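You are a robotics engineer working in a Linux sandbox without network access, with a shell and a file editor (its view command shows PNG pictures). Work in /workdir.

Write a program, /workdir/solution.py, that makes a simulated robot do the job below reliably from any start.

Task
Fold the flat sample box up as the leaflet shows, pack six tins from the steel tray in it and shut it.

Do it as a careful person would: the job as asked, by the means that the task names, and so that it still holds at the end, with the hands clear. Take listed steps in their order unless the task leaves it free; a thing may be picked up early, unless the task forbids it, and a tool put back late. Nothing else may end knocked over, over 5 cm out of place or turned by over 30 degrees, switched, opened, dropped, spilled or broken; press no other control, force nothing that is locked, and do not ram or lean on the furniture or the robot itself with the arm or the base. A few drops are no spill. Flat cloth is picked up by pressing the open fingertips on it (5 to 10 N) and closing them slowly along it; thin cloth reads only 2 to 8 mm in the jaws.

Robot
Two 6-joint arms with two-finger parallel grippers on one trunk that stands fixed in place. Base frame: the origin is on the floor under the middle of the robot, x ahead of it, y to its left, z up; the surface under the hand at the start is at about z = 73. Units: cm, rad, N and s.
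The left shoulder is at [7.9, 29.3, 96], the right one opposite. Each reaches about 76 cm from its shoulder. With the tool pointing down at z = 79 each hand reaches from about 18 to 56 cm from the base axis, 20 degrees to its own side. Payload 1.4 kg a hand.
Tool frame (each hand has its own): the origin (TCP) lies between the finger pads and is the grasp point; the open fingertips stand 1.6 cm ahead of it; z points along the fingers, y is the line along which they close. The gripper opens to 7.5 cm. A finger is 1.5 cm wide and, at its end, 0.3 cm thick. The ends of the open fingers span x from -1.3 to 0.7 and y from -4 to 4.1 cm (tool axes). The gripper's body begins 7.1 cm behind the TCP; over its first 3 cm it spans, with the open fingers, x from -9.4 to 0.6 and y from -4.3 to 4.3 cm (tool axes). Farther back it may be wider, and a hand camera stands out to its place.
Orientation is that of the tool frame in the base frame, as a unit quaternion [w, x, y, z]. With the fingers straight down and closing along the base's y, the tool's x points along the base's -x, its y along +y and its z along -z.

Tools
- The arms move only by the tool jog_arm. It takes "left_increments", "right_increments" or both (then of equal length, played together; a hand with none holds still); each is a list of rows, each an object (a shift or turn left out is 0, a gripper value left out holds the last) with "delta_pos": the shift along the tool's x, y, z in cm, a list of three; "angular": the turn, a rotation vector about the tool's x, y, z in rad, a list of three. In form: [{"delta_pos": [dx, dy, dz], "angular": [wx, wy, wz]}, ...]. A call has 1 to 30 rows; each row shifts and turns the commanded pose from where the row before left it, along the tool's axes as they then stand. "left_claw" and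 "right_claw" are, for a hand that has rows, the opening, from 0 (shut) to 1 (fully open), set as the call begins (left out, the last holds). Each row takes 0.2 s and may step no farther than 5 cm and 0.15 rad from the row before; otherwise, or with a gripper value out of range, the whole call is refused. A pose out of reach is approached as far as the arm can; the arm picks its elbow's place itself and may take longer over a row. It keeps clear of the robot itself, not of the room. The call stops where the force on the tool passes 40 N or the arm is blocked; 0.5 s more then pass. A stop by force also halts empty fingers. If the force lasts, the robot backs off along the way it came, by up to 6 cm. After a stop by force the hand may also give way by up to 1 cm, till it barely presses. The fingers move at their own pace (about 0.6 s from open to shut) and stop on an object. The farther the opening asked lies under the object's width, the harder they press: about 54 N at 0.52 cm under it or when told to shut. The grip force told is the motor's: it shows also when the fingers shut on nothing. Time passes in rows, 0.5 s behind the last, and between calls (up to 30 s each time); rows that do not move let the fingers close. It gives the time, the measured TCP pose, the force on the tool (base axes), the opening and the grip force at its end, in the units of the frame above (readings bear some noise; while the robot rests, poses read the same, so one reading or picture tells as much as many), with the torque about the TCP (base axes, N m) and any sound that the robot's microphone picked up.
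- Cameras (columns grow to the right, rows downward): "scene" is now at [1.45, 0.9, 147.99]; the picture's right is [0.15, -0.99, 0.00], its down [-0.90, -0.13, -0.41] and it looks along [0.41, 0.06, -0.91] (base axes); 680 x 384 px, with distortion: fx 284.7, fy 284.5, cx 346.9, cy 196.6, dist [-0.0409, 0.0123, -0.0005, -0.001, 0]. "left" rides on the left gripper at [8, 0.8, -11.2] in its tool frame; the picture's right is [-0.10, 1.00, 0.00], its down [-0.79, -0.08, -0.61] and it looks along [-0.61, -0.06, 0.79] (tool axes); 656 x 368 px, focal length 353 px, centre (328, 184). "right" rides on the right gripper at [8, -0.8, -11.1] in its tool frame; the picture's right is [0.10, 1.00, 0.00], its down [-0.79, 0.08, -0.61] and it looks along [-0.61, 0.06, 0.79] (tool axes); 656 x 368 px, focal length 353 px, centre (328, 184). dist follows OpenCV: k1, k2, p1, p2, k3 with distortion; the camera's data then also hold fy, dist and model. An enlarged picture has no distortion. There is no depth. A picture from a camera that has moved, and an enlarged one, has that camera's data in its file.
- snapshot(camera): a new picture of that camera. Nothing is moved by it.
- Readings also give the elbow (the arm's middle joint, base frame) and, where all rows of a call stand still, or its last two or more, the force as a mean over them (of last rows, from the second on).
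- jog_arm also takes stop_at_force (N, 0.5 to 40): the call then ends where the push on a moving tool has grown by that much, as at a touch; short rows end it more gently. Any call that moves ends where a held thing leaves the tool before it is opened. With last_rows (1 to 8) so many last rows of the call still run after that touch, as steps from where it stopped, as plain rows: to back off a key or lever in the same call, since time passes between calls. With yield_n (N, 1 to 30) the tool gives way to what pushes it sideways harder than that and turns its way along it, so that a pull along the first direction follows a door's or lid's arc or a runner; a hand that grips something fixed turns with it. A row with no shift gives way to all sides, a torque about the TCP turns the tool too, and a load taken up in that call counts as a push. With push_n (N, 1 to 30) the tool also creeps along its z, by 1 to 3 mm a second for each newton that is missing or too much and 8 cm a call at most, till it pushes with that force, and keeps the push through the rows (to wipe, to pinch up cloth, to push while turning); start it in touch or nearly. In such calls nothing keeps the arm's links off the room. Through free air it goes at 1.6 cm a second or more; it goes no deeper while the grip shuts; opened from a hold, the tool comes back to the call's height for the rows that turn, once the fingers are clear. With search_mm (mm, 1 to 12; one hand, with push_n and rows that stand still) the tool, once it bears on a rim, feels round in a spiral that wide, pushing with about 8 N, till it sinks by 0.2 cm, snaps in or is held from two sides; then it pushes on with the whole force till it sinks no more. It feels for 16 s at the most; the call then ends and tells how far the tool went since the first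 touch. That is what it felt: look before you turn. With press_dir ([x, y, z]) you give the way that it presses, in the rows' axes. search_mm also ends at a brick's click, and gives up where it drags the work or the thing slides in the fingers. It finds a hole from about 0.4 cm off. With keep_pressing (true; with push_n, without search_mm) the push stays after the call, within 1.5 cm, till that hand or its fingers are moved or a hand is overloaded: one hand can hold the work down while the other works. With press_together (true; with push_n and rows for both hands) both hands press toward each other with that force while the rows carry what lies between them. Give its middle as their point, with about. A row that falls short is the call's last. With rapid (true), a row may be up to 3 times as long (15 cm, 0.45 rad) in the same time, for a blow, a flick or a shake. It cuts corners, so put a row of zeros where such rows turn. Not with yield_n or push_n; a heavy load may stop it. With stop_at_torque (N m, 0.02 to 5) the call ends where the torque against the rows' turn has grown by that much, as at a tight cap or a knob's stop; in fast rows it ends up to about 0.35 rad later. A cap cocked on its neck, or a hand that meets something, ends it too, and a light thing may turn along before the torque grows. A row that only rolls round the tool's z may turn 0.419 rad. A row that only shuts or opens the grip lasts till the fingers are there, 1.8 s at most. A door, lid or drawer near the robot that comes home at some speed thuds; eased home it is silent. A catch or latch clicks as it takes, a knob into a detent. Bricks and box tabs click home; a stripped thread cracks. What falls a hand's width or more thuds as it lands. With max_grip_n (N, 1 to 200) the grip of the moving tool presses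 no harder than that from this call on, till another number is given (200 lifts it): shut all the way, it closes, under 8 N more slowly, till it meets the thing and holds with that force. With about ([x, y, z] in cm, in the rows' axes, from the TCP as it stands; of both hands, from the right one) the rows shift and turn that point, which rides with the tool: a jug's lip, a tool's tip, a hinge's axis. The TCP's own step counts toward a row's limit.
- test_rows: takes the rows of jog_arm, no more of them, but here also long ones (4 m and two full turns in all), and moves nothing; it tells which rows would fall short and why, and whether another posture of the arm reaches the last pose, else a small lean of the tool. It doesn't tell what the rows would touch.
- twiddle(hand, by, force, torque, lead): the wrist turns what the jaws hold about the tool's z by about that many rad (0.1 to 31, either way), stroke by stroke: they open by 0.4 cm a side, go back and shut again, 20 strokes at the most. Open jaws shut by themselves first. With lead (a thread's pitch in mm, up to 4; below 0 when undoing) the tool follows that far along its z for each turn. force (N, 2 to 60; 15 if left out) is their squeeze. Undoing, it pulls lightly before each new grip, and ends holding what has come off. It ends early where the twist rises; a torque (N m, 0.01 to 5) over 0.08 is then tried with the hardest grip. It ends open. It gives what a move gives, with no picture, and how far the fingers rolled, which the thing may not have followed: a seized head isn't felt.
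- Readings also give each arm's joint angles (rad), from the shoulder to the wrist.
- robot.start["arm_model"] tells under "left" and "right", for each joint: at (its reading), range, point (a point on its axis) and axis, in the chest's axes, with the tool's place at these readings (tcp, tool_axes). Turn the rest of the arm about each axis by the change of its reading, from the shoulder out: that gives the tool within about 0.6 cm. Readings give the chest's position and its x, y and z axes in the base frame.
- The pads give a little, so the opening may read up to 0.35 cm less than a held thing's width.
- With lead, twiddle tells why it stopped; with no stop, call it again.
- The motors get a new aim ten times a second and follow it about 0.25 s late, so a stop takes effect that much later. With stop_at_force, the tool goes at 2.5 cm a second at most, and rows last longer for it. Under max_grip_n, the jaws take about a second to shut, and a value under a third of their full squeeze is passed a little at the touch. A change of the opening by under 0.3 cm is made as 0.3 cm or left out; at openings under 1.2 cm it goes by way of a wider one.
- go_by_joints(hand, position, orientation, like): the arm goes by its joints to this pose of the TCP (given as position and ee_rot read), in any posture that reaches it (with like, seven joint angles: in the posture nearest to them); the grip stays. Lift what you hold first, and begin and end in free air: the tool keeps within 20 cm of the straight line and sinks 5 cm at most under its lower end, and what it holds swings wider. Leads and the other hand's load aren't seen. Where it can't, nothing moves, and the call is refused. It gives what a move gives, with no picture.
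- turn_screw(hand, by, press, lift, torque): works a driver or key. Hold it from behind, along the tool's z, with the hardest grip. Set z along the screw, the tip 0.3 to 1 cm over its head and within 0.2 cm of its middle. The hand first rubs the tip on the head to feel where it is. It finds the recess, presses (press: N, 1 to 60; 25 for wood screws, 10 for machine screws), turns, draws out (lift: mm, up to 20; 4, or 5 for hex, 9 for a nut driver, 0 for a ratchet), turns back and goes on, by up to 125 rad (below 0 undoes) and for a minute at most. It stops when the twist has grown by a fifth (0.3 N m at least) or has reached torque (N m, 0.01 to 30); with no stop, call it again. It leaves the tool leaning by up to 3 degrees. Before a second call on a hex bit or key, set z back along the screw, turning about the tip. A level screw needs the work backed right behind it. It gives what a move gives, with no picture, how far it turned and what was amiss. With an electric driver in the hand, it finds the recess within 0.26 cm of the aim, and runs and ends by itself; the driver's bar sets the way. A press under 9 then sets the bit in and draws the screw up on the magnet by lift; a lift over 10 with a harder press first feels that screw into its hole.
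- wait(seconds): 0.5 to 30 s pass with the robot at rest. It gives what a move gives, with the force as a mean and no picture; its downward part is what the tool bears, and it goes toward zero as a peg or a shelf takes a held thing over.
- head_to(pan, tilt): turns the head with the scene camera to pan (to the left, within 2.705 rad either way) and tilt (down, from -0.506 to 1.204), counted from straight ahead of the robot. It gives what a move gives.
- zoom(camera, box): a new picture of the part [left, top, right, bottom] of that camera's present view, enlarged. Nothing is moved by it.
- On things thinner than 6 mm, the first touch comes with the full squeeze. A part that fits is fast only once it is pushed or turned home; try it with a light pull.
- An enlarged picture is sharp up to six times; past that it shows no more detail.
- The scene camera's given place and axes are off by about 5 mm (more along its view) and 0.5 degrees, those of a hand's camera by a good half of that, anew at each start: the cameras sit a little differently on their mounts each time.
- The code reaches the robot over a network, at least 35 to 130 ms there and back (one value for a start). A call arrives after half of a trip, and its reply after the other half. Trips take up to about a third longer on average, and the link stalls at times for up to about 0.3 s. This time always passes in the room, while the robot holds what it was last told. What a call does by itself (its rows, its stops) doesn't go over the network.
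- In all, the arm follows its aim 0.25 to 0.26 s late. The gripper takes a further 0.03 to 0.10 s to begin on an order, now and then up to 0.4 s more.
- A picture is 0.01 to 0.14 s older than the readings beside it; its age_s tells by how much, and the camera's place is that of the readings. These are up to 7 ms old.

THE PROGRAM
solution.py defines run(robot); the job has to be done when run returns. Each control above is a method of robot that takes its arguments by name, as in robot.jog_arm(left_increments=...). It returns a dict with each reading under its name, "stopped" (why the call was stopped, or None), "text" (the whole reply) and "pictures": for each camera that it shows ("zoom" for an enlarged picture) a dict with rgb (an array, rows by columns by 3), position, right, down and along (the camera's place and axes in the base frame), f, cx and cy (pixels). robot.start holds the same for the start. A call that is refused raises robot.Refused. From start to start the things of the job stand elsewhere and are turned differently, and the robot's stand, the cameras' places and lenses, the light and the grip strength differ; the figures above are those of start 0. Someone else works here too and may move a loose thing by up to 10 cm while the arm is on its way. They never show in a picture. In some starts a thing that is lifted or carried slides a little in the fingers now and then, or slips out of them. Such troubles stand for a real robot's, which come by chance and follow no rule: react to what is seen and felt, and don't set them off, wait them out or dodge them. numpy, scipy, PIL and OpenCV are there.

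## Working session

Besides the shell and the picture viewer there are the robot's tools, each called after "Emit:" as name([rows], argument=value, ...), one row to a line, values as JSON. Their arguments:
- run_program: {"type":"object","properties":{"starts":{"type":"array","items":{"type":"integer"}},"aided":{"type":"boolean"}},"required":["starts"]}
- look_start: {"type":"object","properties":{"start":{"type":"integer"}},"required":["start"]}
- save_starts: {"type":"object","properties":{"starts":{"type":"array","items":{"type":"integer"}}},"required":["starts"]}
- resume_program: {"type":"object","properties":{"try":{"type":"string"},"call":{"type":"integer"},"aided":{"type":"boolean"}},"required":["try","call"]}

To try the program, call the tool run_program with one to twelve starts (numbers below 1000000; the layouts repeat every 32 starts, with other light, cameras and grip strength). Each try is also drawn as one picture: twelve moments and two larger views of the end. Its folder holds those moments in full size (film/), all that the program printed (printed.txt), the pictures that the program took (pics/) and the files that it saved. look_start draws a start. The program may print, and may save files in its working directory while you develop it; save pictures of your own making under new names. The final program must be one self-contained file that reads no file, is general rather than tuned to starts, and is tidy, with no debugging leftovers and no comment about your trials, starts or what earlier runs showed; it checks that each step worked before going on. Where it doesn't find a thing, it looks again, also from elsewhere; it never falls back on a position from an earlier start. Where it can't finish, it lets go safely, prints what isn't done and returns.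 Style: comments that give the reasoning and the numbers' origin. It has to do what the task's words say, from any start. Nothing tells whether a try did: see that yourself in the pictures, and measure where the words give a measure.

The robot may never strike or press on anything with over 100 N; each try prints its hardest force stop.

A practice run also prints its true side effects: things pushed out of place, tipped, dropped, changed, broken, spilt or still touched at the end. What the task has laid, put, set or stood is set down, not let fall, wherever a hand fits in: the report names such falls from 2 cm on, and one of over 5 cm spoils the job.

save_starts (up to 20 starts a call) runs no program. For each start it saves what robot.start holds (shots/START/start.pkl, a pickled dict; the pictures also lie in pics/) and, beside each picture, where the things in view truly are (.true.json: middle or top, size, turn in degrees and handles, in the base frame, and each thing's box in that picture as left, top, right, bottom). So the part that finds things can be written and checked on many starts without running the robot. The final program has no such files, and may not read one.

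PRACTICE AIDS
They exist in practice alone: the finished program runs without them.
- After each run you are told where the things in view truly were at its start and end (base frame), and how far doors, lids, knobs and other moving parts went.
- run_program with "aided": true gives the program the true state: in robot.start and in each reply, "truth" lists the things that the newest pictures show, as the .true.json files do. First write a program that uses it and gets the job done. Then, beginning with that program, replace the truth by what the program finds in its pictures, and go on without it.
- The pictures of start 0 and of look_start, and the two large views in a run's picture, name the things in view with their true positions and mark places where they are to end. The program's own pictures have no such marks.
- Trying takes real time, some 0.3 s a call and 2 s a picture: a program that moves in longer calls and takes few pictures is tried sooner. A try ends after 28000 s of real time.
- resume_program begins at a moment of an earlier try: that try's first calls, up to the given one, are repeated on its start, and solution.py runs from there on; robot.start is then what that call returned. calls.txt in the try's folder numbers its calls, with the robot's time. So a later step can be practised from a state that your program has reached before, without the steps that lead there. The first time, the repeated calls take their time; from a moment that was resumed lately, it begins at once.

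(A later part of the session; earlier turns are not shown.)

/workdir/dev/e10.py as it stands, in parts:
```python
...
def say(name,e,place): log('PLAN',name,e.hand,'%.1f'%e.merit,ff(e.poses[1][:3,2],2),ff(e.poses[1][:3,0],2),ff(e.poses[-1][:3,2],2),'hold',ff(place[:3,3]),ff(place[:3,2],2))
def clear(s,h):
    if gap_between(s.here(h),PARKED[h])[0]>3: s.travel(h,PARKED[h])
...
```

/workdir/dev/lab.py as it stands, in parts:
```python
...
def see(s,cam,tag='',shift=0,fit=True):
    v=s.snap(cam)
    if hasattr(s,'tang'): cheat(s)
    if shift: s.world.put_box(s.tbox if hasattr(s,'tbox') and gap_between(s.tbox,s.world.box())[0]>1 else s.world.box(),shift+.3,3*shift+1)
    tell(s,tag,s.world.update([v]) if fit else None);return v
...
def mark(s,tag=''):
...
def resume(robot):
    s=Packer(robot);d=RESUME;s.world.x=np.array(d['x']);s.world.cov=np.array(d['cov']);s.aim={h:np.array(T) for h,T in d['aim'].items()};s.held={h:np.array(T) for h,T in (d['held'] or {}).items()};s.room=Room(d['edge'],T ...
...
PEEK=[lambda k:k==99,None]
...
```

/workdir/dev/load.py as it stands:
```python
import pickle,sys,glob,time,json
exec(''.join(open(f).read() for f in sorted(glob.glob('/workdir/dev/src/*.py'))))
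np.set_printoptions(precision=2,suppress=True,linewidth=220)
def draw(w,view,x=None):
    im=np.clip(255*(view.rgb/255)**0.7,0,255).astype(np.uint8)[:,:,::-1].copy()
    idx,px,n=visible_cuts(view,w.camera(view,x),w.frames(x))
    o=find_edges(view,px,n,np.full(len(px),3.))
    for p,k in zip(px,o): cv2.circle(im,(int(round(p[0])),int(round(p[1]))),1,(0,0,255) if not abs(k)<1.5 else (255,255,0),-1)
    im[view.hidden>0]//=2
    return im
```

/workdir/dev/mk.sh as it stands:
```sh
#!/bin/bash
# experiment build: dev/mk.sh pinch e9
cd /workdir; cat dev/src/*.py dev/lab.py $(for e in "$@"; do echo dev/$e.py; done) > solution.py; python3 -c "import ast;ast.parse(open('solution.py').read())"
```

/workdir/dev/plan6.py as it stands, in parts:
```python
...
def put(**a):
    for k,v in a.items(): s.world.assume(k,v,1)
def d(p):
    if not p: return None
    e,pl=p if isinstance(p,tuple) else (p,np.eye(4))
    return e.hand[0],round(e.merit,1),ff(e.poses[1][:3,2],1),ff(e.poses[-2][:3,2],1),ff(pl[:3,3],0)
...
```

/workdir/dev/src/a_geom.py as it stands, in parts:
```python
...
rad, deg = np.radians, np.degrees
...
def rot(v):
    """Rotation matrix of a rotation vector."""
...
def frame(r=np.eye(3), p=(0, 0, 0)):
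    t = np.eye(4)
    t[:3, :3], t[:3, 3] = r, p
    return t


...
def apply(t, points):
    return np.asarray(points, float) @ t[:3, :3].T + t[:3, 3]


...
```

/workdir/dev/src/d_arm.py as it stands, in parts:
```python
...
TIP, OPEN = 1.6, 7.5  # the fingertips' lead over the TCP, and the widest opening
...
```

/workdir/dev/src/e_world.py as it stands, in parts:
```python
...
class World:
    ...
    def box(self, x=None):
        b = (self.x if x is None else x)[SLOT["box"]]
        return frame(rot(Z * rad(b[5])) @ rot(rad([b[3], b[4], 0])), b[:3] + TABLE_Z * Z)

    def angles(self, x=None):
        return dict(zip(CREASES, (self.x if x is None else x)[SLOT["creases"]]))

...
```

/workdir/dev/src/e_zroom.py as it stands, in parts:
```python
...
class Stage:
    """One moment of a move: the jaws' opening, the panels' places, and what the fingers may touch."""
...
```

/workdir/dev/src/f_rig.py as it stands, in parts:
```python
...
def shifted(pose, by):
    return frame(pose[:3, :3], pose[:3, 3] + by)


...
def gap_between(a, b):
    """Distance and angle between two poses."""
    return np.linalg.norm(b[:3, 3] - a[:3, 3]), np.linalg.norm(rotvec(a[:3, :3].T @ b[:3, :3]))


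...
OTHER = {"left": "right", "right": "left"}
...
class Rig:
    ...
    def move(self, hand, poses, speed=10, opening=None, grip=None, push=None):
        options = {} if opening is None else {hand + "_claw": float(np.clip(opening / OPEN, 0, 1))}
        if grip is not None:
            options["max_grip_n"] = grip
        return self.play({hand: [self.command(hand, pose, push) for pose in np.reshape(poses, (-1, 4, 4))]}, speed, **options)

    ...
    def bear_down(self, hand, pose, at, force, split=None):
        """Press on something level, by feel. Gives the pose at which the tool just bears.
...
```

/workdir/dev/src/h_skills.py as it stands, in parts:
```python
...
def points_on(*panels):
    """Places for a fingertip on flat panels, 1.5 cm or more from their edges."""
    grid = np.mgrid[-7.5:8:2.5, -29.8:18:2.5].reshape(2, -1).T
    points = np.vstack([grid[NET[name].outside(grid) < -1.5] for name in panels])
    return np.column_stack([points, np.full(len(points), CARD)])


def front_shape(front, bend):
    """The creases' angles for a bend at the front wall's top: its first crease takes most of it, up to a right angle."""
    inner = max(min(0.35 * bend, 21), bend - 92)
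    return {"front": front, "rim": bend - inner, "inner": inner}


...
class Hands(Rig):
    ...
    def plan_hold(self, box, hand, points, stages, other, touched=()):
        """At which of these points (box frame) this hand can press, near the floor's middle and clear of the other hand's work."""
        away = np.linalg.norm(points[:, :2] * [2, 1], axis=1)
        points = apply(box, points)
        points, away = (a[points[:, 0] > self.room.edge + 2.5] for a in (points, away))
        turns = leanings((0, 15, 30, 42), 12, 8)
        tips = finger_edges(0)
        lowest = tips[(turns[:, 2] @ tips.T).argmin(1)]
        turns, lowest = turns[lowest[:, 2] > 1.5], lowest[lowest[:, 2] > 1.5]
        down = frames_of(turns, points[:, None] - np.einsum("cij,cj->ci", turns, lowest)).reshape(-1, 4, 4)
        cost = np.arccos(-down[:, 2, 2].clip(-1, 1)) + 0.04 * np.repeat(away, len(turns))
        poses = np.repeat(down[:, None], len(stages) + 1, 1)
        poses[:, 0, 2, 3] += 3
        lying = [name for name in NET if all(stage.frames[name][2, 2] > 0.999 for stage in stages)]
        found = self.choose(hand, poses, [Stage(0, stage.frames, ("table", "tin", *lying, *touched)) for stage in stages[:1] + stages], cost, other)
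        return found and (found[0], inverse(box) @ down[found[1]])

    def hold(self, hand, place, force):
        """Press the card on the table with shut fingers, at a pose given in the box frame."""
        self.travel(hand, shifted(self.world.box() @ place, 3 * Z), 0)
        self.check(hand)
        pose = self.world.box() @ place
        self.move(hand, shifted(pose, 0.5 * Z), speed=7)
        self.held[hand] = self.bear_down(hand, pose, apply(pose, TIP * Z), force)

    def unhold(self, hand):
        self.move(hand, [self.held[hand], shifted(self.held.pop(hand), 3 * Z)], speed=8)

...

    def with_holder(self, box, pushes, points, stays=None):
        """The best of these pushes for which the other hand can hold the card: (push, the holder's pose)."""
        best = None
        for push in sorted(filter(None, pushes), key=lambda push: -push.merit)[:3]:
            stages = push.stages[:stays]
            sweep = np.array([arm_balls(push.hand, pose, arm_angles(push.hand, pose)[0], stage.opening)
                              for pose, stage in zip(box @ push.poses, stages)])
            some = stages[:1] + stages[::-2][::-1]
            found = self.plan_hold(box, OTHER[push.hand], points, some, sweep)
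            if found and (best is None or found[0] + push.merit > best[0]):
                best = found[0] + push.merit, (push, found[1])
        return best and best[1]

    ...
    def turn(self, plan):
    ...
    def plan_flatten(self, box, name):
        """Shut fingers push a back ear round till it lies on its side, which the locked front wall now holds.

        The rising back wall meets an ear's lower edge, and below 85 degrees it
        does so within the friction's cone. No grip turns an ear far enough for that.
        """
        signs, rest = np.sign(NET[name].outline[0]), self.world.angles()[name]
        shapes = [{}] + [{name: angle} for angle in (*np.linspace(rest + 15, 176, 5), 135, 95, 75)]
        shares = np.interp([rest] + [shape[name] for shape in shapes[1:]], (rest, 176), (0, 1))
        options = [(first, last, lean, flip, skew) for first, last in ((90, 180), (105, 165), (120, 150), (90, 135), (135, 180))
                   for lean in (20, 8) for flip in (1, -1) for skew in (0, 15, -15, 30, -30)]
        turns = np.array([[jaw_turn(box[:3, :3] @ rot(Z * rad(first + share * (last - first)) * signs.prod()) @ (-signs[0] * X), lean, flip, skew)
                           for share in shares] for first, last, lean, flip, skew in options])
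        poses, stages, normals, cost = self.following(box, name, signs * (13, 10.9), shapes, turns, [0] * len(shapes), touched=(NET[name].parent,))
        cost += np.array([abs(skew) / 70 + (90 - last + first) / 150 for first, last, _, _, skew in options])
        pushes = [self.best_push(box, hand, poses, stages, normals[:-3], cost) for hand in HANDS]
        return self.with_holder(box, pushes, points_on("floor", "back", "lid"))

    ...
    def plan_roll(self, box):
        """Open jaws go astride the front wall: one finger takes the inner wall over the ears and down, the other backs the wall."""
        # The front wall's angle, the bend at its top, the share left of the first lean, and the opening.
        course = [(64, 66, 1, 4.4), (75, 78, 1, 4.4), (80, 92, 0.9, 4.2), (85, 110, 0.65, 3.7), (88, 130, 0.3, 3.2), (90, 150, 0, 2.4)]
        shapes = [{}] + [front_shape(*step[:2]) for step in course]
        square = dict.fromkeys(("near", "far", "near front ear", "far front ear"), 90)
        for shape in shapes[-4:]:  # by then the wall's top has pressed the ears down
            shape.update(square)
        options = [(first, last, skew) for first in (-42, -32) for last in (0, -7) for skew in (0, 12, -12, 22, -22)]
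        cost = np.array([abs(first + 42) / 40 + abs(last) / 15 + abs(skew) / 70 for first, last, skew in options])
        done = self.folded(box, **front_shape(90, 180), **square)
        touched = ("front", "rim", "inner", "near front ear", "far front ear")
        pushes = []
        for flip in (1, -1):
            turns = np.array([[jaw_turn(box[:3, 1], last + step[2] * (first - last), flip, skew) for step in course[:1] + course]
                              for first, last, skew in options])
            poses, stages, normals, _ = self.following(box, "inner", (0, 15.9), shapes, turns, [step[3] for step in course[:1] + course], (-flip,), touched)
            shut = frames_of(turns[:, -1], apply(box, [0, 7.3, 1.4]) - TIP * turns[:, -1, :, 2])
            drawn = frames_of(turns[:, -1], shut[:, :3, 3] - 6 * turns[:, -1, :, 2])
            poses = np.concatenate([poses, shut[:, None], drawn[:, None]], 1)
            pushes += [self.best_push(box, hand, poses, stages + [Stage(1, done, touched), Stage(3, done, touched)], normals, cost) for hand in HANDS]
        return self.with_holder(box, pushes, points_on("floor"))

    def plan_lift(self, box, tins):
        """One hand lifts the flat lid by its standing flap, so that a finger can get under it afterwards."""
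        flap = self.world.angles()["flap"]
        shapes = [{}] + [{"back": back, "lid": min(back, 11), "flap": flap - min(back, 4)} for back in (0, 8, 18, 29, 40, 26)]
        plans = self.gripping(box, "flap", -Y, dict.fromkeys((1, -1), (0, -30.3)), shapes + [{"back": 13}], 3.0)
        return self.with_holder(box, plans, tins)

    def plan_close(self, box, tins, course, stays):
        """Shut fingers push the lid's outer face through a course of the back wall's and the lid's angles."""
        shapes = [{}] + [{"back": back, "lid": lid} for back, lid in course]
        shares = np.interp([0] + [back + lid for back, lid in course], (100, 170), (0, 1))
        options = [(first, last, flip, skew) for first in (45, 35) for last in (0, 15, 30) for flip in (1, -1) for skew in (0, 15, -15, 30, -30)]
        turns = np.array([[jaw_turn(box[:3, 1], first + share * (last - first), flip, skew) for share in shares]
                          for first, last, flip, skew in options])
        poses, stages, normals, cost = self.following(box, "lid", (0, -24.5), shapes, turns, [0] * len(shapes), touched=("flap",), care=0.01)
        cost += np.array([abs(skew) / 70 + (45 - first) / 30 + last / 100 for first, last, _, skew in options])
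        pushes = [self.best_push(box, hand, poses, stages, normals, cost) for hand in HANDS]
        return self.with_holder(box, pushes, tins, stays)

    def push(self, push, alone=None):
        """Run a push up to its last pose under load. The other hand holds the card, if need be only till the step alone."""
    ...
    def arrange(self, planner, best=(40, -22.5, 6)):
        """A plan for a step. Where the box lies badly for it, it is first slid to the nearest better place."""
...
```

```bash
cd /workdir; cat dev/src/f_rig.py dev/src/i_tins.py dev/lab.py
```

```text
# ---------------------------------------------------------------- moving and looking
class Trouble(Exception):
    """A step did not go as it should."""


def shifted(pose, by):
    return frame(pose[:3, :3], pose[:3, 3] + by)


def between(a, b, share):
    turn = rot(share * rotvec(a[:3, :3].T @ b[:3, :3]))
    return frame(a[:3, :3] @ turn, a[:3, 3] + share * (b[:3, 3] - a[:3, 3]))


def gap_between(a, b):
    """Distance and angle between two poses."""
    return np.linalg.norm(b[:3, 3] - a[:3, 3]), np.linalg.norm(rotvec(a[:3, :3].T @ b[:3, :3]))


def read_pose(reply, hand):
    return frame(Rotation.from_quat(np.roll(reply[hand + "_ee_rot"], -1)).as_matrix(), reply[hand + "_position"])


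STIFFNESS = np.array([300.0, 380.0, 290.0, 13.0, 11.0, 12.0])  # N m per rad
GIVE = 0.01  # cm per N that pads and gears give, unseen by the readings
TIN_GRIP = np.array([-0.25, 0, 0.9])  # where a tin's axis crosses the pads
OTHER = {"left": "right", "right": "left"}
# Where the hands wait: high, and out of the head camera's way.
PARKED = {"left": frame(axes(-Z, [-1, -0.3, 0]), [30, 38, 99]), "right": frame(axes(-Z, -X), [32, -46, 99])}


class Rig:
    """The robot's calls in terms of true poses, and the world model kept up with them."""

    def __init__(self, robot):
        self.robot, self.world = robot, World()
        self.last = robot.start
        self.world.note_readings(self.last)
        self.aim = {hand: read_pose(self.last, hand) for hand in HANDS}  # as commanded
        self.room = Room(0, {})
        self.held = {}  # the true poses of hands that hold the box
        self.carrying = set()  # the hands that have a tin

    def call(self, name, **arguments):
        reply = getattr(self.robot, name)(**arguments)
        if "left_position" in reply:
            self.last = reply
            self.world.note_readings(reply)
        return reply

    def command(self, hand, pose, push=None, at=None):
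        """What to command for the tool to be at this pose while it pushes with a force at a point."""
        if push is None:
            return self.world.reading_for(hand, pose)
        reading = self.world.reading_for(hand, shifted(pose, GIVE * push))
        q = arm_angles(hand, reading)[0]
        unloaded, points, joint_axes = arm_chain(hand, q)
        at = apply(pose, TIP * Z) if at is None else at
        torque = np.sum(joint_axes * np.cross(at - points, push), 1) / 100
        return arm_chain(hand, q + torque / STIFFNESS)[0] @ inverse(unloaded) @ reading

    def play(self, paths, speed, **options):
        """Run through commanded poses, both hands in step, at about speed cm/s."""
        paths = {hand: [self.aim[hand], *path] for hand, path in paths.items()}
        legs = max(map(len, paths.values())) - 1
        rows = {hand: [path[0]] for hand, path in paths.items()}
        for leg in range(legs):
            ends = {hand: (path[min(leg, len(path) - 1)], path[min(leg + 1, len(path) - 1)]) for hand, path in paths.items()}
            shift, turn = np.max([gap_between(*pair) for pair in ends.values()], 0)
            count = int(max(1, np.ceil(max(shift, 8 * turn) / (0.2 * speed)), np.ceil(max(shift / 4.5, turn / 0.14))))
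            for hand, pair in ends.items():
                rows[hand] += [between(*pair, (k + 1) / count) for k in range(count)]
        total = max(map(len, rows.values())) - 1
        for first in range(0, total, 30):
            steps = {hand + "_increments": [{"delta_pos": d[:3, 3].tolist(), "angular": rotvec(d[:3, :3]).tolist()}
                                            for d in (inverse(a) @ b for a, b in zip(poses[first:first + 30], poses[first + 1:]))]
                     for hand, poses in rows.items()}
            reply = self.call("jog_arm", **steps, **options)
            cut_short = reply["stopped"] or "out of reach" in reply["text"]
            for hand in rows:
                self.aim[hand] = read_pose(reply, hand) if cut_short else rows[hand][min(first + 30, total)]
            if cut_short:
                raise Trouble(reply["stopped"] or "a pose was out of reach")
        return reply

    def move(self, hand, poses, speed=10, opening=None, grip=None, push=None):
        options = {} if opening is None else {hand + "_claw": float(np.clip(opening / OPEN, 0, 1))}
        if grip is not None:
            options["max_grip_n"] = grip
        return self.play({hand: [self.command(hand, pose, push) for pose in np.reshape(poses, (-1, 4, 4))]}, speed, **options)

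    def set_jaws(self, hand, opening, grip=None, rows=3):
        options = {hand + "_claw": float(np.clip(opening / OPEN, 0, 1)), **({} if grip is None else {"max_grip_n": grip})}
        return self.play({hand: [self.aim[hand]] * rows}, 10, **options)

    def force(self, hand):
        return np.array(self.last[hand + "_wrist_force"])

    def bear_down(self, hand, pose, at, force, split=None):
        """Press on something level, by feel. Gives the pose at which the tool just bears.

        With split (a level direction and a distance), both open fingertips are
        to bear: the hand is rocked till the load lies that far from between them.
        """
        _, points, joint_axes = arm_chain(hand, arm_angles(hand, pose)[0])
        levers = np.cross(joint_axes, at - points)
        stiffness = np.linalg.inv(levers.T @ (levers / STIFFNESS[:, None]) / 100 + GIVE * np.eye(3))[2, 2]
        # The tips must stick before the joints are commanded to take a load, or they would stray.
        for sink in 3 / stiffness + np.arange(8) * max(0.2, 5 / stiffness):
            self.move(hand, shifted(pose, -sink * Z), speed=3)
            if self.force(hand)[2] > 6:
                break
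        else:
            raise Trouble("nothing to press on")
        sink, rock, step = sink - (self.force(hand)[2] - 1) / stiffness, 0.0, 0.0
        axis, most = np.cross(split[0], Z) if split else X, 1.0
        for _ in range(6):
            seated = shifted(turn_about(at, rock * axis) @ pose, -sink * Z)
            self.play({hand: [self.command(hand, seated, -force * Z, at)]}, 4)
            felt = self.force(hand)[2] - 1
            off = 100 * (self.last[hand + "_moment"] @ axis) / max(felt, 8) - split[1] if split else 0.0
            # Once both tips bear, a degree moves the load from one to the other, so the steps halve.
            most /= 2 if off * step < 0 else 1
            # Beyond the table's edge the second tip never bears; 2.4 degrees put it well below the card.
            step = 0.0 if -2 < off < 0.8 else np.clip(rock + rad(most) * np.sign(off), -0.07, 0.042) - rock
            if abs(felt - force) < 4 and abs(step) < 0.003:
                break
            sink += np.clip((force - felt) / stiffness, -0.4, 0.4) - 0.25 * OPEN * min(step, 0)
            rock += step
        return seated

    def steer(self, targets, speed=7, push=None, **options):
        """A step to true poses under a load that changes slowly, as that of a yielding crease does.

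        Each joint is commanded as far beyond its goal as it last trailed its command.
        """
        paths = {}
        for hand, pose in targets.items():
            trail = arm_angles(hand, self.aim[hand])[0] - arm_angles(hand, read_pose(self.last, hand))[0]
            reading = self.command(hand, pose, (push or {}).get(hand))
            q = arm_angles(hand, reading)[0]
            paths[hand] = [arm_chain(hand, q + trail)[0] @ inverse(arm_chain(hand, q)[0]) @ reading]
        return self.play(paths, speed, **options)

    def here(self, hand):
        """The true pose at which the tool is meant to rest."""
        return self.world.pose_for(hand, self.aim[hand])

    def balls(self, hand):
        return arm_balls(hand, self.world.tool(hand), self.world.true_joints(hand), self.world.opening[hand])

    def route(self, hand, goal, opening):
        """A clear way through free air: straight in the joints, if need be from and to higher up."""
        start, other = self.here(hand), self.balls(OTHER[hand])
        stage = Stage(max(opening, self.world.opening[hand]), self.world.frames())

        def raised(pose, height):
            """Higher up, and drawn in toward the shoulder as far as the reach demands."""
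            inward = unit((arm_base(hand) - pose[:3, 3]) * [1, 1, 0])
            options = (shifted(pose, height * (Z + share * inward)) for share in (0, 0.3, 0.7, -0.4))
            return next((p for p in options if arm_angles(hand, p)[1] > 0.06), pose)

        ways = [[]] + [[raised(start, a), raised(goal, b)] for a, b in ((0, 6), (6, 0), (6, 6), (12, 6), (6, 12), (12, 12), (20, 20))]
        ways += [[raised(start, a), PARKED[hand], raised(goal, a)] for a in (6, 14)]
        # An end that is a little tight must not rule out every way.
        ends = self.room.spare(hand, np.array([[start], [goal]]), [stage], other)
        for way in ways:
            q = arm_angles(hand, np.array([start, *way, goal]))[0]
            steps = [a + t * (b - a) for a, b in zip(q, q[1:]) for t in np.linspace(0, 1, 2 + int(np.abs(b - a).max() / 0.07))[1:]]
            poses = np.array([arm_chain(hand, step)[0] for step in steps[:-1]] + [goal])
            if self.room.spare(hand, poses[:, None], [stage], other).min() >= min(0.3, ends.min() - 0.15):
                return poses
        return None

    def travel(self, hand, goal, opening=None):
        opening = self.world.opening[hand] if opening is None else opening
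        poses = self.route(hand, goal, opening)
        if poses is None and gap_between(self.here(OTHER[hand]), PARKED[OTHER[hand]])[0] > 3 and OTHER[hand] not in self.held:
            self.travel(OTHER[hand], PARKED[OTHER[hand]])
            poses = self.route(hand, goal, opening)
        if poses is None:
            raise Trouble(f"no clear way for the {hand} hand")
        self.move(hand, [*poses[:-1][1::2], poses[-1]], speed=22, opening=opening)
        # In free air the tool follows within 0.5 cm; more means that a stop has changed the robot's command.
        shift, turn = gap_between(self.aim[hand], read_pose(self.last, hand))
        if shift > 0.7 or turn > 0.03:
            self.aim[hand] = read_pose(self.last, hand)
            self.move(hand, goal)

    def snap(self, camera):
        return self.masked(camera, self.call("snapshot", camera=camera)["pictures"][camera])

    def masked(self, camera, picture):
        """A view in which the tins in the box and in the hand hide the card."""
        view = self.world.view(camera, picture)
        view.bare = view.hidden.copy()
        tins = [apply(self.world.box(), middle) for middle in self.room.packed]
        for middle in tins + [apply(self.world.tool(hand), TIN_GRIP) for hand in self.carrying]:
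            view.hide(Drum(middle).corners(), self.world.camera(view), grow=4)
        return view


# ---------------------------------------------------------------- the tins
TIN_OPEN, TIN_LOOSE = 6.6, 5.1  # the opening to take a tin, and to let it go among others
# The lid's wings come down to 8.7 cm from the middle and its flap to v = 5.9. These
# spots keep about a centimetre from them and between the tins, and more between the rows for a finger.
SPOTS = np.array([[u, v, CARD + TIN_HEIGHT / 2] for v in (-3.6, 2.5) for u in (5.55, 0, -5.55)])
OVER_TINS, OVER_WALLS = 3.3, 6.4  # how high a tin is carried


class Packer(Hands):
    def tin_grips(self, box, middle, opening, rise):
        """For each hand and tilt about the jaws' line, the best way round to hold a tin here: {(hand, tilt): (merit, pose)}."""
        stages, grips = [Stage(opening, self.folded(box), ("table", "floor"))] * 3, {}
        for tilt in (0, 15, -15, 28, -28, 40, -40):
            turns = np.array([jaw_turn(rot(Z * yaw) @ X, 0, 1, tilt) for yaw in rad(np.arange(0, 360, 10))])
            down = frames_of(turns, middle + (0.3 + abs(tilt) / 200) * Z - turns @ TIN_GRIP)
            poses = np.stack([frame(p=height * Z) @ down for height in (rise, rise / 2, 0)], 1)
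            for hand in HANDS:
                found = self.choose(hand, poses, stages, np.full(len(down), abs(tilt) / 100))
                if found:
                    grips[hand, tilt] = found[0], down[found[1]]
        return grips

    def free_spots(self):
        packed = np.reshape(self.room.packed, (-1, 3))
        return np.delete(SPOTS, linear_sum_assignment(cdist(packed, SPOTS))[1], 0)

    def plan_packing(self, box, picks):
        """A spot and a grip for each loose tin, good in any order: (tin, hand, pick, spot, place in the box frame)s."""
        spots, packed = self.free_spots(), self.room.packed
        options = []
        for k, spot in enumerate(spots):
            self.room.packed = [*packed, *np.delete(spots, k, 0)]
            places = self.tin_grips(box, apply(box, spot), TIN_LOOSE, OVER_WALLS)
            self.room.packed = packed
            options.append([max(((grips[key][0] + places[key][0], key, grips[key][1], places[key][1]) for key in grips if key in places),
                                key=lambda option: option[0], default=None) for grips in picks])
            if not any(options[-1]):
                return None
        pairs = zip(*linear_sum_assignment([[option[0] if option else -99 for option in row] for row in options], maximize=True))
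        chosen = [(options[k][n], self.room.loose[n], spots[k]) for k, n in pairs]
        if all(option for option, _, _ in chosen):
            return [(tin, hand, pick, spot, inverse(box) @ place) for (_, (hand, _), pick, place), tin, spot in chosen]
        return None

    def tins_near(self, view, middle, reach):
        """The tins that a hand's view shows at about this place and height, nearest first."""
        found = find_tins(view, self.world.camera(view), middle[2] + TIN_HEIGHT / 2, middle[:2] - reach - 3, [2 * reach + 6] * 2, 0.1)
        return sorted((at for at, score in found if score > 0.6), key=lambda at: np.linalg.norm(at - middle))

    def take_tin(self, tin, hand, pick):
        """Gives the tin's middle in the tool frame."""
        self.travel(hand, shifted(pick, 5 * Z), TIN_OPEN)
        seen = self.tins_near(self.snap(hand), tin, 3)
        if not seen:
            raise Trouble("a tin is not where it was")
        pick = shifted(pick, seen[0] - tin)
        self.move(hand, shifted(pick, OVER_TINS * Z), speed=8)
        self.steer({hand: pick})
        if self.force(hand)[2] > 12:
            raise Trouble("a finger came down on something")
        self.set_jaws(hand, 0, 45, rows=5)
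        inside = apply(inverse(self.world.tool(hand)), seen[0]) * [1, 0, 1]
        self.room.loose = [other for other in self.room.loose if other is not tin]
        self.carrying.add(hand)
        self.move(hand, shifted(pick, OVER_TINS * Z), speed=8)
        self.feel_tin(hand)
        return inside

    def feel_tin(self, hand):
        if not -0.7 < self.world.opening[hand] - 2 * TIN_RADIUS < 0.4:
            self.carrying.discard(hand)
            raise Trouble("the tin is not in the jaws")

    def carry(self, hand, goal):
        """Take a tin to a pose above the box, level, and no higher than it must go."""
        frames, start = self.world.frames(), self.here(hand)
        poses = np.array([between(start, goal, share) for share in np.linspace(0, 1, 17)])
        tins = poses[:, :3, 3] + poses[:, :3, :3] @ TIN_GRIP
        near_box = NET["floor"].outside(apply(inverse(frames["floor"]), tins)) < 6.5
        poses[:, 2, 3] = np.where(np.maximum.accumulate(near_box), goal[2, 3], start[2, 3])
        stages = [Stage(2 * TIN_RADIUS, frames)] * len(poses)
        if self.room.spare(hand, poses[None], stages, self.balls(OTHER[hand]))[0] > 0:
            self.move(hand, poses, speed=16)
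        else:
            self.move(hand, shifted(start, (OVER_WALLS - OVER_TINS) * Z))
            self.travel(hand, goal)
        self.feel_tin(hand)

    def note_packed(self, view):
        """Correct the places of the packed tins that this view shows."""
        box = self.world.box()
        for at in apply(inverse(box), np.reshape(self.tins_near(view, apply(box, SPOTS.mean(0)), 9), (-1, 3))):
            for k, middle in enumerate(self.room.packed):
                if np.linalg.norm(at - middle) < 1.5:
                    self.room.packed[k] = at

    def set_tin(self, hand, inside, spot, place):
        self.carry(hand, shifted(self.world.box() @ place, OVER_WALLS * Z))
        self.note_packed(self.check(hand))
        for other in self.room.packed:  # give way to a neighbour that stands off its spot
            spot = spot + unit(spot - other) * np.clip(2 * TIN_RADIUS + 0.7 - np.linalg.norm(spot - other), 0, 0.4)
        down = self.world.box() @ shifted(place, spot - apply(place, inside))
        self.move(hand, [shifted(down, OVER_WALLS * Z), shifted(down, OVER_TINS * Z)], speed=8)
        self.steer({hand: shifted(down, 0.8 * Z)})
        if self.force(hand)[2] > 12:
            raise Trouble("the tin came down on something")
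        self.steer({hand: shifted(down, -0.2 * Z)}, speed=5)
        self.feel_tin(hand)
        self.room.packed.append(apply(inverse(self.world.box()) @ self.world.tool(hand), inside) * [1, 1, 0] + spot * Z)
        self.set_jaws(hand, TIN_LOOSE, rows=2)
        self.carrying.discard(hand)
        self.move(hand, shifted(down, OVER_WALLS * Z), speed=12)

import pickle
np.set_printoptions(precision=2,suppress=True,linewidth=250)
SHORT={'right side':'near','left side':'far','right front ear':'near front ear','right back ear':'near back ear','left front ear':'far front ear','left back ear':'far back ear','front wall':'front','wall top':'rim','inner wall':'inner','back wall':'back','lid':'lid','lid flap':'flap','right lid wing':'near wing','left lid wing':'far wing'}
LOG=open('log.txt','w');REC=[];NC=[0]
def log(*a): print(NC[0],*a,file=LOG,flush=True)
def ff(v,n=1): return ','.join('%.*f'%(n,x) for x in np.ravel(v))
def truth_of(r):
    tr=r.get('truth',[]);ang={SHORT.get(t['name'][16:],t['name']):t['now'] for t in tr if 'now' in t}
    t=[t for t in tr if t['name']=='flat sample box']
    return ang,(frame(rot([0,0,rad(t[0]['yaw']+180)]),[*t[0]['centre'][:2],73]) if t else None)
_call=Rig.call;_play=Rig.play
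def call(s,name,**kw):
    r=_call(s,name,**kw);NC[0]+=1
    if 'truth' in r and 'pictures' in r and r['pictures']:
        s.tang,B=truth_of(r)
        if B is not None: s.tbox=B
    ex=[l for l in r['text'].split('\n') if l and not l.startswith(('left_','right_','chest','head','t:')) and 'allow a turn' not in l and 'so far' not in l]
    if ex and (name in('jog_arm','go_by_joints') or 'sound' in r['text'] or 'click' in r['text']): log('TEXT',ex)
    return r
def play(s,paths,speed,**kw):
    try: return _play(s,paths,speed,**kw)
    finally:
        REC.append(({h:s.aim[h] for h in HANDS},{k:v for k,v in s.last.items() if k not in('pictures','truth','text')}))
        for h in paths: show(s,h)
def show(s,h):
    r=s.last;B=s.world.box();T=inverse(B)@s.world.tool(h);R=B[:3,:3]
    log(h[0],'tip',ff(apply(T,TIP*Z)),'z',ff(T[:3,2],2),'e',ff((read_pose(r,h)[:3,3]-s.aim[h][:3,3])@R),'F',ff(np.array(r[h+'_wrist_force'])@R,0),'M',ff(np.array(r[h+'_moment'])@R,2),'w',r[h+'_grip_width'],round(r[h+'_gripper_force']))
Rig.call=call;Rig.play=play
def yaw_of(B): return deg(np.arctan2(B[1,0],B[0,0]))
def tell(s,tag,good=None):
    w=s.world;a=w.angles();t=getattr(s,'tang',{})
    log('LOOK',tag,good,'' if good is None else '%d/%d'%(len(w.found),len(w.expected)),'box',ff(w.x[SLOT['box']]),'true',ff([*s.tbox[:2,3],yaw_of(s.tbox)]) if hasattr(s,'tbox') else '',{k:(round(float(a[k])),t.get(k)) for k in a if abs(a[k])>1.5 or abs(t.get(k,0))>1.5})
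def cheat(s,spread=2):
    for k,v in s.tang.items():
        if k in CREASES and abs(v-s.world.angles()[k])>0.7: s.world.assume(k,v,spread)
def see(s,cam,tag='',shift=0,fit=True):
    v=s.snap(cam)
    if hasattr(s,'tang'): cheat(s)
    if shift: s.world.put_box(s.tbox if hasattr(s,'tbox') and gap_between(s.tbox,s.world.box())[0]>1 else s.world.box(),shift+.3,3*shift+1)
    tell(s,tag,s.world.update([v]) if fit else None);return v
def save(s):
    pickle.dump(REC,open('rec.pkl','wb'));pickle.dump(SNAP,open('snap.pkl','wb'))
SNAP={}
def mark(s,tag=''):
    SNAP[NC[0]]=dict(x=s.world.x.copy(),cov=s.world.cov.copy(),aim=dict(s.aim),held=dict(s.held),edge=s.room.edge,tbox=s.tbox,packed=np.array(s.room.packed));log('MARK',tag)
def resume(robot):
    s=Packer(robot);d=RESUME;s.world.x=np.array(d['x']);s.world.cov=np.array(d['cov']);s.aim={h:np.array(T) for h,T in d['aim'].items()};s.held={h:np.array(T) for h,T in (d['held'] or {}).items()};s.room=Room(d['edge'],THINGS);s.tbox=np.array(d['tbox']);NC[0]=d['n'];s.room.packed=list(np.array(d.get('packed',[])));s.room.put_tray([43,11.9],rad(-25));return s
Hands.check=lambda s,h,d=0.3:see(s,h,'check',d)
PEEK=[lambda k:k==99,None]
def _peek(s,h,k):
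    if PEEK[0](k):
        s.snap(PEEK[1] or h);log('PEEK',ff([*s.tbox[:2,3],yaw_of(s.tbox)]),{k:v for k,v in s.tang.items() if abs(v)>1.5})
Hands.peek=_peek
def begin(robot,edge):
    s=Packer(robot);s.room=Room(edge,THINGS);s.play({h:[s.command(h,PARKED[h])] for h in HANDS},20);s.call('head_to',pan=-0.2,tilt=1.1)
    v=s.snap('scene');pose,score=find_blank(v,s.world.camera(v));s.world.put_box(pose,0.7,3)
    tell(s,'start %.2f'%score,s.world.update([v]));return s
def calibrate(s,h):
    B=s.world.box();k=SIGN[h];n=0
    for p,z,x in (([0,-8*k,14],[0.1,0.3*(k-1),-1],-X),([0,-4*k,12],[0,0.3*k,-1],-Y),([2,-4*k,12],[0.4,0.3*(k-1),-1],Y),([0,12,12],[0.6,-0.6,-1],X),([-6,12,12],[0.2,-0.6,-1],-Y)):
        T=B@frame(axes(z,x),p)
        if arm_angles(h,T)[1]>0.05 and n<3: s.travel(h,T);see(s,h,'cal');n+=1
    log('offsets',ff(s.world.x[SLOT[h+'_offset']]))
def run(robot):
    S=[]
    try: main(robot,S)
    finally:
        if S: save(S[0])
def rect(c,yaw,a,b): return [np.array(c)+rot(Z*rad(yaw))[:2,:2]@[i*a,j*b] for i,j in((1,1),(-1,1),(-1,-1),(1,-1))]
THINGS={'leaflet':Slab(rect([68,-22],0,7,19),73,100)}
```

```bash
cd /workdir; cat dev/e10.py dev/e15.py dev/e16.py dev/plan9.py dev/plan6.py dev/why.py dev/res.py dev/l.sh dev/g.sh
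```

```text
def crease(s,name,L,goal,top,places):
    for i in range(7):
        rest=s.world.angles()[name]+(s.world.angles()['inner'] if name=='rim' else 0)
        if rest>=goal: break
        p=s.arrange(lambda box:s.plan_pinch(box,name,L,top,places))
        log('PLAN',name,p and (p.hand,p.along,p.flip,p.skew,round(p.back,1),ff(p.states,0)))
        clear(s,OTHER[p.hand]);s.pinch(p,L);see(s,p.hand,'free',0.5)
    mark(s,name)
def say(name,e,place): log('PLAN',name,e.hand,'%.1f'%e.merit,ff(e.poses[1][:3,2],2),ff(e.poses[1][:3,0],2),ff(e.poses[-1][:3,2],2),'hold',ff(place[:3,3]),ff(place[:3,2],2))
def clear(s,h):
    if gap_between(s.here(h),PARKED[h])[0]>3: s.travel(h,PARKED[h])
def ears(s,names,top=165):
  for name in names:
    for _ in range(3):
        if s.world.angles()[name]>70: break
        e,place=s.arrange(lambda box:s.plan_ear(box,name,top));h=e.hand;say(name,e,place)
        if OTHER[h] in s.held and gap_between(s.place,place)[0]>0.1: s.unhold(OTHER[h])
        if h in s.held: s.unhold(h)
        if OTHER[h] not in s.held: clear(s,h);s.hold(OTHER[h],place,18);s.place=place
        s.turn(e)
        see(s,h,'free',0.3)
  for h in list(s.held): s.unhold(h)
  mark(s,'ears')
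def scoop(s):
    e,place=s.arrange(s.plan_scoop);h=e.hand;say('scoop',e,place)
    clear(s,h);s.hold(OTHER[h],place,22)
    poses=s.push(e);s.move(h,[*poses[-2:],shifted(poses[-1],3*Z+s.world.box()[:3,1])]);see(s,h,'free',0.3);s.unhold(OTHER[h]);mark(s,'scooped')
def bend(s):
    e=s.arrange(lambda box:s.plan_bend(box,112));h=e.hand;say('bend',e,np.eye(4))
    clear(s,OTHER[h]);s.turn(e);see(s,h,'free',1.0);mark(s,'bent')
def roll(s):
    e,place=s.arrange(s.plan_roll);h=e.hand;say('roll',e,place)
    clear(s,h);s.hold(OTHER[h],place,22);mark(s,'held')
    poses=s.push(e);mark(s,'rolled');s.squeeze_front(h,*poses[-2:]);see(s,h,'free',0.5);mark(s,'locked')
def plan_seat(s,B):
    st=[Stage(0,s.folded(B))]
    o=[(f[0],h,f[1]) for h in HANDS for f in [s.plan_hold(B,h,np.array([[0,7.25,5.4]]),st,None,('rim','front','inner','near front ear','far front ear'))] if f]
    return max(o,key=lambda a:a[0])[1:]
def seat(s):
    h,T=plan_seat(s,s.world.box());log('PLAN seat',h,ff(T[:3,2],2),ff(T[:3,0],2))
    s.hold(h,T,10);P=s.held.pop(h);s.peek(h,1)
    for f in (18,26,33):
        s.play({h:[s.command(h,P,-f*Z)]*2},4);s.peek(h,1)
    s.move(h,[P,shifted(P,4*Z)],speed=8);see(s,h,'free',0.3)
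def main(robot,S):
    s=resume(robot);S.append(s);PEEK[0]=lambda k:True
    seat(s);mark(s,'seated');PEEK[0]=lambda k:k==99
    crease(s,'far wing',4.14,86,172,(-21.3,-19.5,-23))
    crease(s,'near wing',4.14,86,172,(-21.3,-19.5,-23))
    crease(s,'flap',4.2,88,172,(0,3,-3))
    clear(s,'left');clear(s,'right');see(s,'scene','free');mark(s,'end')
def retry(s,f,*a):
    for i in range(3):
        try: return f(s,*a)
        except Trouble as e:
            log('NOTE trouble',e)
            if s.carrying: raise
            s.let_go();see(s,'right','free',0.7)
def tins(s):
    while len(s.room.packed)<6:
        clear(s,'left');clear(s,'right');v=see(s,'scene','free')
        f=find_tins(v,s.world.camera(v),75.6,np.array([26.,-8]),(40,40),0.2);log('NOTE tins',[(ff(p[:2]),round(float(c),2)) for p,c in f])
        s.room.loose=[p for p,c in f][:6-len(s.room.packed)]
        picks=[s.tin_grips(s.world.box(),m,TIN_OPEN,5) for m in s.room.loose]
        for tin,h,pick,spot,place in s.arrange(lambda box:s.plan_packing(box,picks)):
            log('PLAN tin',h,ff(tin),ff(spot),ff(pick[:3,2]),ff(place[:3,1]))
            inside=s.take_tin(tin,h,pick);log('NOTE inside',ff(inside,2));s.set_tin(h,inside,spot,place);log('NOTE packed',ff(s.room.packed[-1]))
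    s.note_packed(see(s,h,'free',0.3));log('NOTE all',[ff(p[:2]) for p in s.room.packed]);mark(s,'packed')
def lid(s):
    tops=np.array(s.room.packed)+1.1*Z
    e,place=s.arrange(lambda box:s.plan_lift(box,tops));h=e.hand;say('lift',e,place)
    clear(s,h);s.hold(OTHER[h],place,14);s.turn(e);see(s,h,'free',0.3);mark(s,'lifted')
    e,place2=s.plan_close(s.world.box(),tops,[(30,10),(50,10),(70,10),(88,12),(90,30),(90,45),(90,60),(90,75),(90,90)],7);say('close',e,place2)
    if gap_between(place,place2)[0]>0.1 or gap_between(place,place2)[1]>0.05: s.unhold(OTHER[h]);s.hold(OTHER[e.hand],place2,14)
    poses=s.push(e,7);mark(s,'pushed');h=e.hand
    P=s.bear_down(h,poses[-1],apply(poses[-1],TIP*Z),12);s.peek(h,1)
    s.move(h,[P,shifted(P,6*Z)],speed=6);see(s,h,'free',0.3)
def main(robot,S):
    s=resume(robot);S.append(s);PEEK[0]=lambda k:k==99
    retry(s,crease,'near wing',4.14,86,172,(-21.3,-19.5,-23))
    retry(s,crease,'flap',4.2,88,172,(0,3,-3))
    retry(s,tins);PEEK[0]=lambda k:True
    lid(s)
    clear(s,'left');clear(s,'right');see(s,'scene','free');mark(s,'end')
from plan6 import *
why2(s)
p=s.plan_flatten(s.world.box(),'far back ear')
import sys;sys.path.insert(0,'dev')
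from load import *
exec(open('dev/why.py').read());exec(open('dev/resume.py').read())
def ff(v,n=1): return ','.join('%.*f'%(n,x) for x in np.ravel(v))
class R: start=pickle.load(open('shots/10/start.pkl','rb'))
def rect(c,yaw,a,b): return [np.array(c)+rot(Z*rad(yaw))[:2,:2]@[i*a,j*b] for i,j in((1,1),(-1,1),(-1,-1),(1,-1))]
THINGS={'tray':Slab(rect([43,11.9],65,12,8),73,75.7),'leaflet':Slab(rect([68,-22],0,7,19),73,100)}
s=Packer(R);s.room=Room(25,THINGS);s.world.x=np.array(RESUME['x'])
def put(**a):
    for k,v in a.items(): s.world.assume(k,v,1)
def d(p):
    if not p: return None
    e,pl=p if isinstance(p,tuple) else (p,np.eye(4))
    return e.hand[0],round(e.merit,1),ff(e.poses[1][:3,2],1),ff(e.poses[-2][:3,2],1),ff(pl[:3,3],0)
if __name__=='__main__':
  for x,y,yaw in ((39.6,-23.5,3),(39.6,-27,3),(40,-18,10),(44,-23,10)):
    B=frame(rot(Z*rad(yaw)),[x,y,73]);print(x,y,yaw)
    t=time.time();put(front=0,rim=13,inner=4);print(' scoop',d(s.plan_scoop(B)),round(time.time()-t,1))
    t=time.time();put(front=45,rim=14,inner=5);print(' bend',d(s.plan_bend(B,112)),round(time.time()-t,1))
    t=time.time();put(front=42,rim=40,inner=7);print(' roll',d(s.plan_roll(B)),round(time.time()-t,1))
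def why(s,top=3):
    """patch choose to explain"""
    old=s.choose
    def choose(hand,poses,stages,cost,other=None,batch=250):
        r=old(hand,poses,stages,cost,other,batch)
        if r is None:
            q,room=arm_angles(hand,poses);k=room.min(1).argmax()
            ok=np.flatnonzero(room.min(1)>0.05)
            print(hand,'n',len(poses),'reachable',len(ok),'best room',np.round(room[k],2),'q',np.round(q[k,room[k].argmin()],2))
            if len(ok):
                ok=ok[:300];sp=np.array([s.room.spare(hand,poses[ok][:,[j]],[st],other) for j,st in enumerate(stages)]).T
                for i in np.argsort(-sp.min(1))[:top]: print('   ',ok[i],np.round(sp[i],1))
        else: print(hand,'ok',r)
        return r
    s.choose=choose
def worst(s,hand,pose,stage):
    q=arm_angles(hand,pose)[0];b=arm_balls(hand,pose,q,stage.opening);out=[]
    for name,p in NET.items():
        g=np.where(ON_FINGER&(name in stage.touched),9,p.distance(apply(inverse(stage.frames[name]),b)))-RADII-KEEP;out.append((round(g.min(),2),name,int(g.argmin())))
    for name,sl in list(s.room.things.items())+[('table',s.room.table),('plate',ROBOT_BODY[0])]:
        g=sl.distance(b)-RADII-KEEP
        if name=='plate': g=np.where(ON_HAND,g,99)
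        out.append((round(g.min(),2),name,int(g.argmin())))
    return [(float(a),n,(np.round(HAND_BALLS[k,[0,2,5]],1).tolist() if k<len(HAND_BALLS) else 'link')) for a,n,k in sorted(out)[:2]]
def why2(s,n=3):
    old=s.choose
    def choose(hand,poses,stages,cost,other=None,batch=250):
        r=old(hand,poses,stages,cost,other,batch)
        if other is None:
            q,room=arm_angles(hand,poses);ok=np.flatnonzero(room.min(1)>0.05);print(hand,'reachable',len(ok),'min cost all',cost.min().round(2),'result',r)
            for i in ok[np.argsort(cost[ok])[:n]]:
                sp=np.array([s.room.spare(hand,poses[[i]][:,[j]],[st])[0] for j,st in enumerate(stages)]);j=sp.argmin()
                print('  ',i,round(cost[i],2),np.round(poses[i,1,:3,2],2),np.round(poses[i,1,:3,0],2),np.round(sp,1),j,worst(s,hand,poses[i,j],stages[j]))
        return r
    s.choose=choose
# python3 dev/res.py run call -> dev/resume.py
import pickle,sys,glob,numpy as np
d=pickle.load(open(glob.glob('/workdir/runs/%s*/snap.pkl'%sys.argv[1])[0],'rb'))[int(sys.argv[2])]
c=lambda v:v.tolist() if isinstance(v,np.ndarray) else {k:c(x) for k,x in v.items()} if isinstance(v,dict) else list(v) if isinstance(v,set) else v
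d=c(d);d['n']=int(sys.argv[2])
open('/workdir/dev/resume.py','w').write('RESUME=%r\n'%d)
#!/bin/bash
# print the newest run's log from line $1
d=$(ls -d /workdir/runs/* | tail -1); grep -v STATE $d/log.txt | awk -v n=${1:-0} '$1>=n' | cut -c1-${2:-250}
#!/bin/bash
/workdir/dev/l.sh ${1:-0} 400 | grep -E "PLAN|PEEK|free|TEXT|MARK|NOTE${2:+|$2}" | sed "s/ front ear/F/g;s/ back ear/B/g;s/'//g;s/: /=/g;s/, / /g" | cut -c1-250
```

```bash
cd /workdir; python3 - <<'E'
import re
p='dev/src/h_skills.py';t=open(p).read()
t=t.replace('''def front_shape(front, bend):''','''DOUBLE_WALL = ("front", "rim", "inner", "near front ear", "far front ear")
WALL_TOP = np.array([[u, 7.25, 5.4] for u in (0, 3, -3, 6, -6)])  # places for a fingertip on it, once it is locked


def front_shape(front, bend):''')
t=t.replace('''    def with_holder(self, box, pushes, points, stays=None):''','''    def with_holder(self, box, pushes, points, stays=None, touched=()):''')
t=t.replace('''points, some, sweep)''','''points, some, sweep, touched)''')
t=t.replace('''        return self.with_holder(box, pushes, points_on("floor", "back", "lid"))''','''        return self.with_holder(box, pushes, WALL_TOP, touched=DOUBLE_WALL)''')
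t=t.replace('''        touched = ("front", "rim", "inner", "near front ear", "far front ear")
''','')
t=t.replace("(-flip,), touched)","(-flip,), DOUBLE_WALL)").replace("Stage(1, done, touched), Stage(3, done, touched)","Stage(1, done, DOUBLE_WALL), Stage(3, done, DOUBLE_WALL)")
t=t.replace('''    def plan_lift(self, box, tins):''','''    def plan_lift(self, box):''').replace("return self.with_holder(box, plans, tins)","return self.with_holder(box, plans, WALL_TOP, touched=DOUBLE_WALL)")
t=t.replace("def plan_close(self, box, tins, course, stays):","def plan_close(self, box, course, stays):").replace("return self.with_holder(box, pushes, tins, stays)","return self.with_holder(box, pushes, WALL_TOP, stays, DOUBLE_WALL)")
open(p,'w').write(t)
E
cat > dev/plan9.py <<'E'
from plan6 import *
print(s.world.angles(),s.world.x[:6])
for x,y,yaw in ((38.5,-25.9,5),(40,-22.5,6),(42,-20,10)):
    B=frame(rot(Z*rad(yaw)),[x,y,73]);print(x,y,yaw)
    for n in ('far back ear','near back ear'):
        t=time.time();print(n,d(s.plan_flatten(B,n)),round(time.time()-t,1))
    put(back=0,lid=0);print('lift',d(s.plan_lift(B)))
    put(back=15,lid=2);print('close',d(s.plan_close(B,[(30,10),(50,10),(70,10),(88,12),(90,30),(90,45),(88,60),(83,76),(83,85),(88,92)],7)));put(back=0,lid=0)
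E
python3 dev/plan9.py
```

```text
{'front': np.float64(89.70474561374803), 'rim': np.float64(86.7), 'inner': np.float64(92.5), 'back': np.float64(0.044248256668402805), 'lid': np.float64(0.2424560067014557), 'flap': np.float64(96.2), 'far': np.float64(88.36296280906659), 'far front ear': np.float64(89.6), 'far back ear': np.float64(75.5615014166798), 'far wing': np.float64(94.7082389644844), 'near': np.float64(88.51061085080684), 'near front ear': np.float64(89.6), 'near back ear': np.float64(81.7675850038795), 'near wing': np.float64(92.77009479356099)} [ 38.5  -25.94  -0.     0.     0.     3.43]
38.5 -25.9 5
far back ear ('r', np.float64(0.9), '-0.0,0.3,-0.9', '0.1,0.3,-0.9', '-4,7,7') 0.3
near back ear ('r', np.float64(0.8), '0.0,0.3,-0.9', '-0.1,0.3,-0.9', '2,8,7') 0.2
lift ('r', np.float64(0.4), '0.0,-0.1,-1.0', '0.0,-0.3,-0.9', '-0,7,7')
close ('r', np.float64(0.2), '0.5,0.6,-0.6', '0.5,0.0,-0.9', '-3,7,7')
40 -22.5 6
far back ear ('r', np.float64(0.9), '-0.0,0.3,-0.9', '0.1,0.3,-0.9', '-4,7,7') 0.3
near back ear ('r', np.float64(0.8), '0.0,0.3,-0.9', '-0.1,0.3,-0.9', '2,8,7') 0.2
lift ('r', np.float64(0.4), '0.0,-0.1,-1.0', '0.0,-0.3,-0.9', '-0,7,7')
close ('r', np.float64(0.2), '0.5,0.6,-0.6', '0.5,0.0,-0.9', '-0,7,7')
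42 -20 10
far back ear ('r', np.float64(0.7), '0.3,0.3,-0.9', '0.3,0.2,-0.9', '-7,8,7') 0.3
near back ear ('r', np.float64(0.8), '0.0,0.3,-0.9', '-0.1,0.3,-0.9', '3,8,7') 0.2
lift ('r', np.float64(0.4), '0.0,-0.1,-1.0', '-0.0,-0.3,-0.9', '-0,7,7')
close ('r', np.float64(0.2), '0.5,0.6,-0.6', '0.5,0.0,-0.9', '-0,7,7')
```

```bash
cd /workdir; python3 - <<'E'
p='dev/src/h_skills.py';t=open(p).read()
old=t[t.index("        lowest = tips[(turns[:, 2] @ tips.T).argmin(1)]"):t.index("        turns, lowest = turns[lowest")]
t=t.replace(old,'''        heights = turns[:, 2] @ tips.T
        bearing = heights < heights.min(1, keepdims=True) + 0.02
        lowest = bearing @ tips / bearing.sum(1, keepdims=True)
''').replace("[[u, 7.25, 5.4] for u","[[u, 7.3, 5.3] for u")
open(p,'w').write(t)
E
cat > dev/e17.py <<'E'
def flatten(s,names):
  for name in names:
    for _ in range(2):
        if s.world.angles()[name]>87: break
        e,place=s.arrange(lambda box:s.plan_flatten(box,name));h=e.hand;say(name,e,place)
        if h in s.held: s.unhold(h)
        if OTHER[h] in s.held and (gap_between(s.place,place)[0]>0.1): s.unhold(OTHER[h])
        if OTHER[h] not in s.held: s.hold(OTHER[h],place,14);s.place=place
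        poses=s.push(e);s.move(h,[*poses[-3:],shifted(poses[-1],5*Z)],speed=8);see(s,h,'free',0.3)
  for h in list(s.held): s.unhold(h)
  mark(s,'flattened')
def lid(s):
    e,place=s.arrange(s.plan_lift);h=e.hand;say('lift',e,place)
    clear(s,h);s.hold(OTHER[h],place,14);s.turn(e);see(s,h,'free',0.3);mark(s,'lifted')
    e,place2=s.plan_close(s.world.box(),[(30,10),(50,10),(70,10),(88,12),(90,30),(90,45),(88,60),(83,76),(83,85),(88,92)],7);say('close',e,place2)
    if gap_between(place,place2)[0]>0.1 or gap_between(place,place2)[1]>0.05: s.unhold(OTHER[h]);s.hold(OTHER[e.hand],place2,14)
    poses=s.push(e,8);mark(s,'pushed');h=e.hand
    P=s.bear_down(h,poses[-1],apply(poses[-1],TIP*Z),12);s.peek(h,1)
    s.move(h,[P,shifted(P,6*Z)],speed=6);see(s,h,'free',0.3)
def main(robot,S):
    s=resume(robot);S.append(s);PEEK[0]=lambda k:True;PEEK[1]='scene'
    flatten(s,('far back ear','near back ear'))
    lid(s)
    clear(s,'left');clear(s,'right');see(s,'scene','free');mark(s,'end')
E
dev/mk.sh resume e10 e17; ls runs | tail -3
```

```text
042_start10
043_start10
044_start10
```

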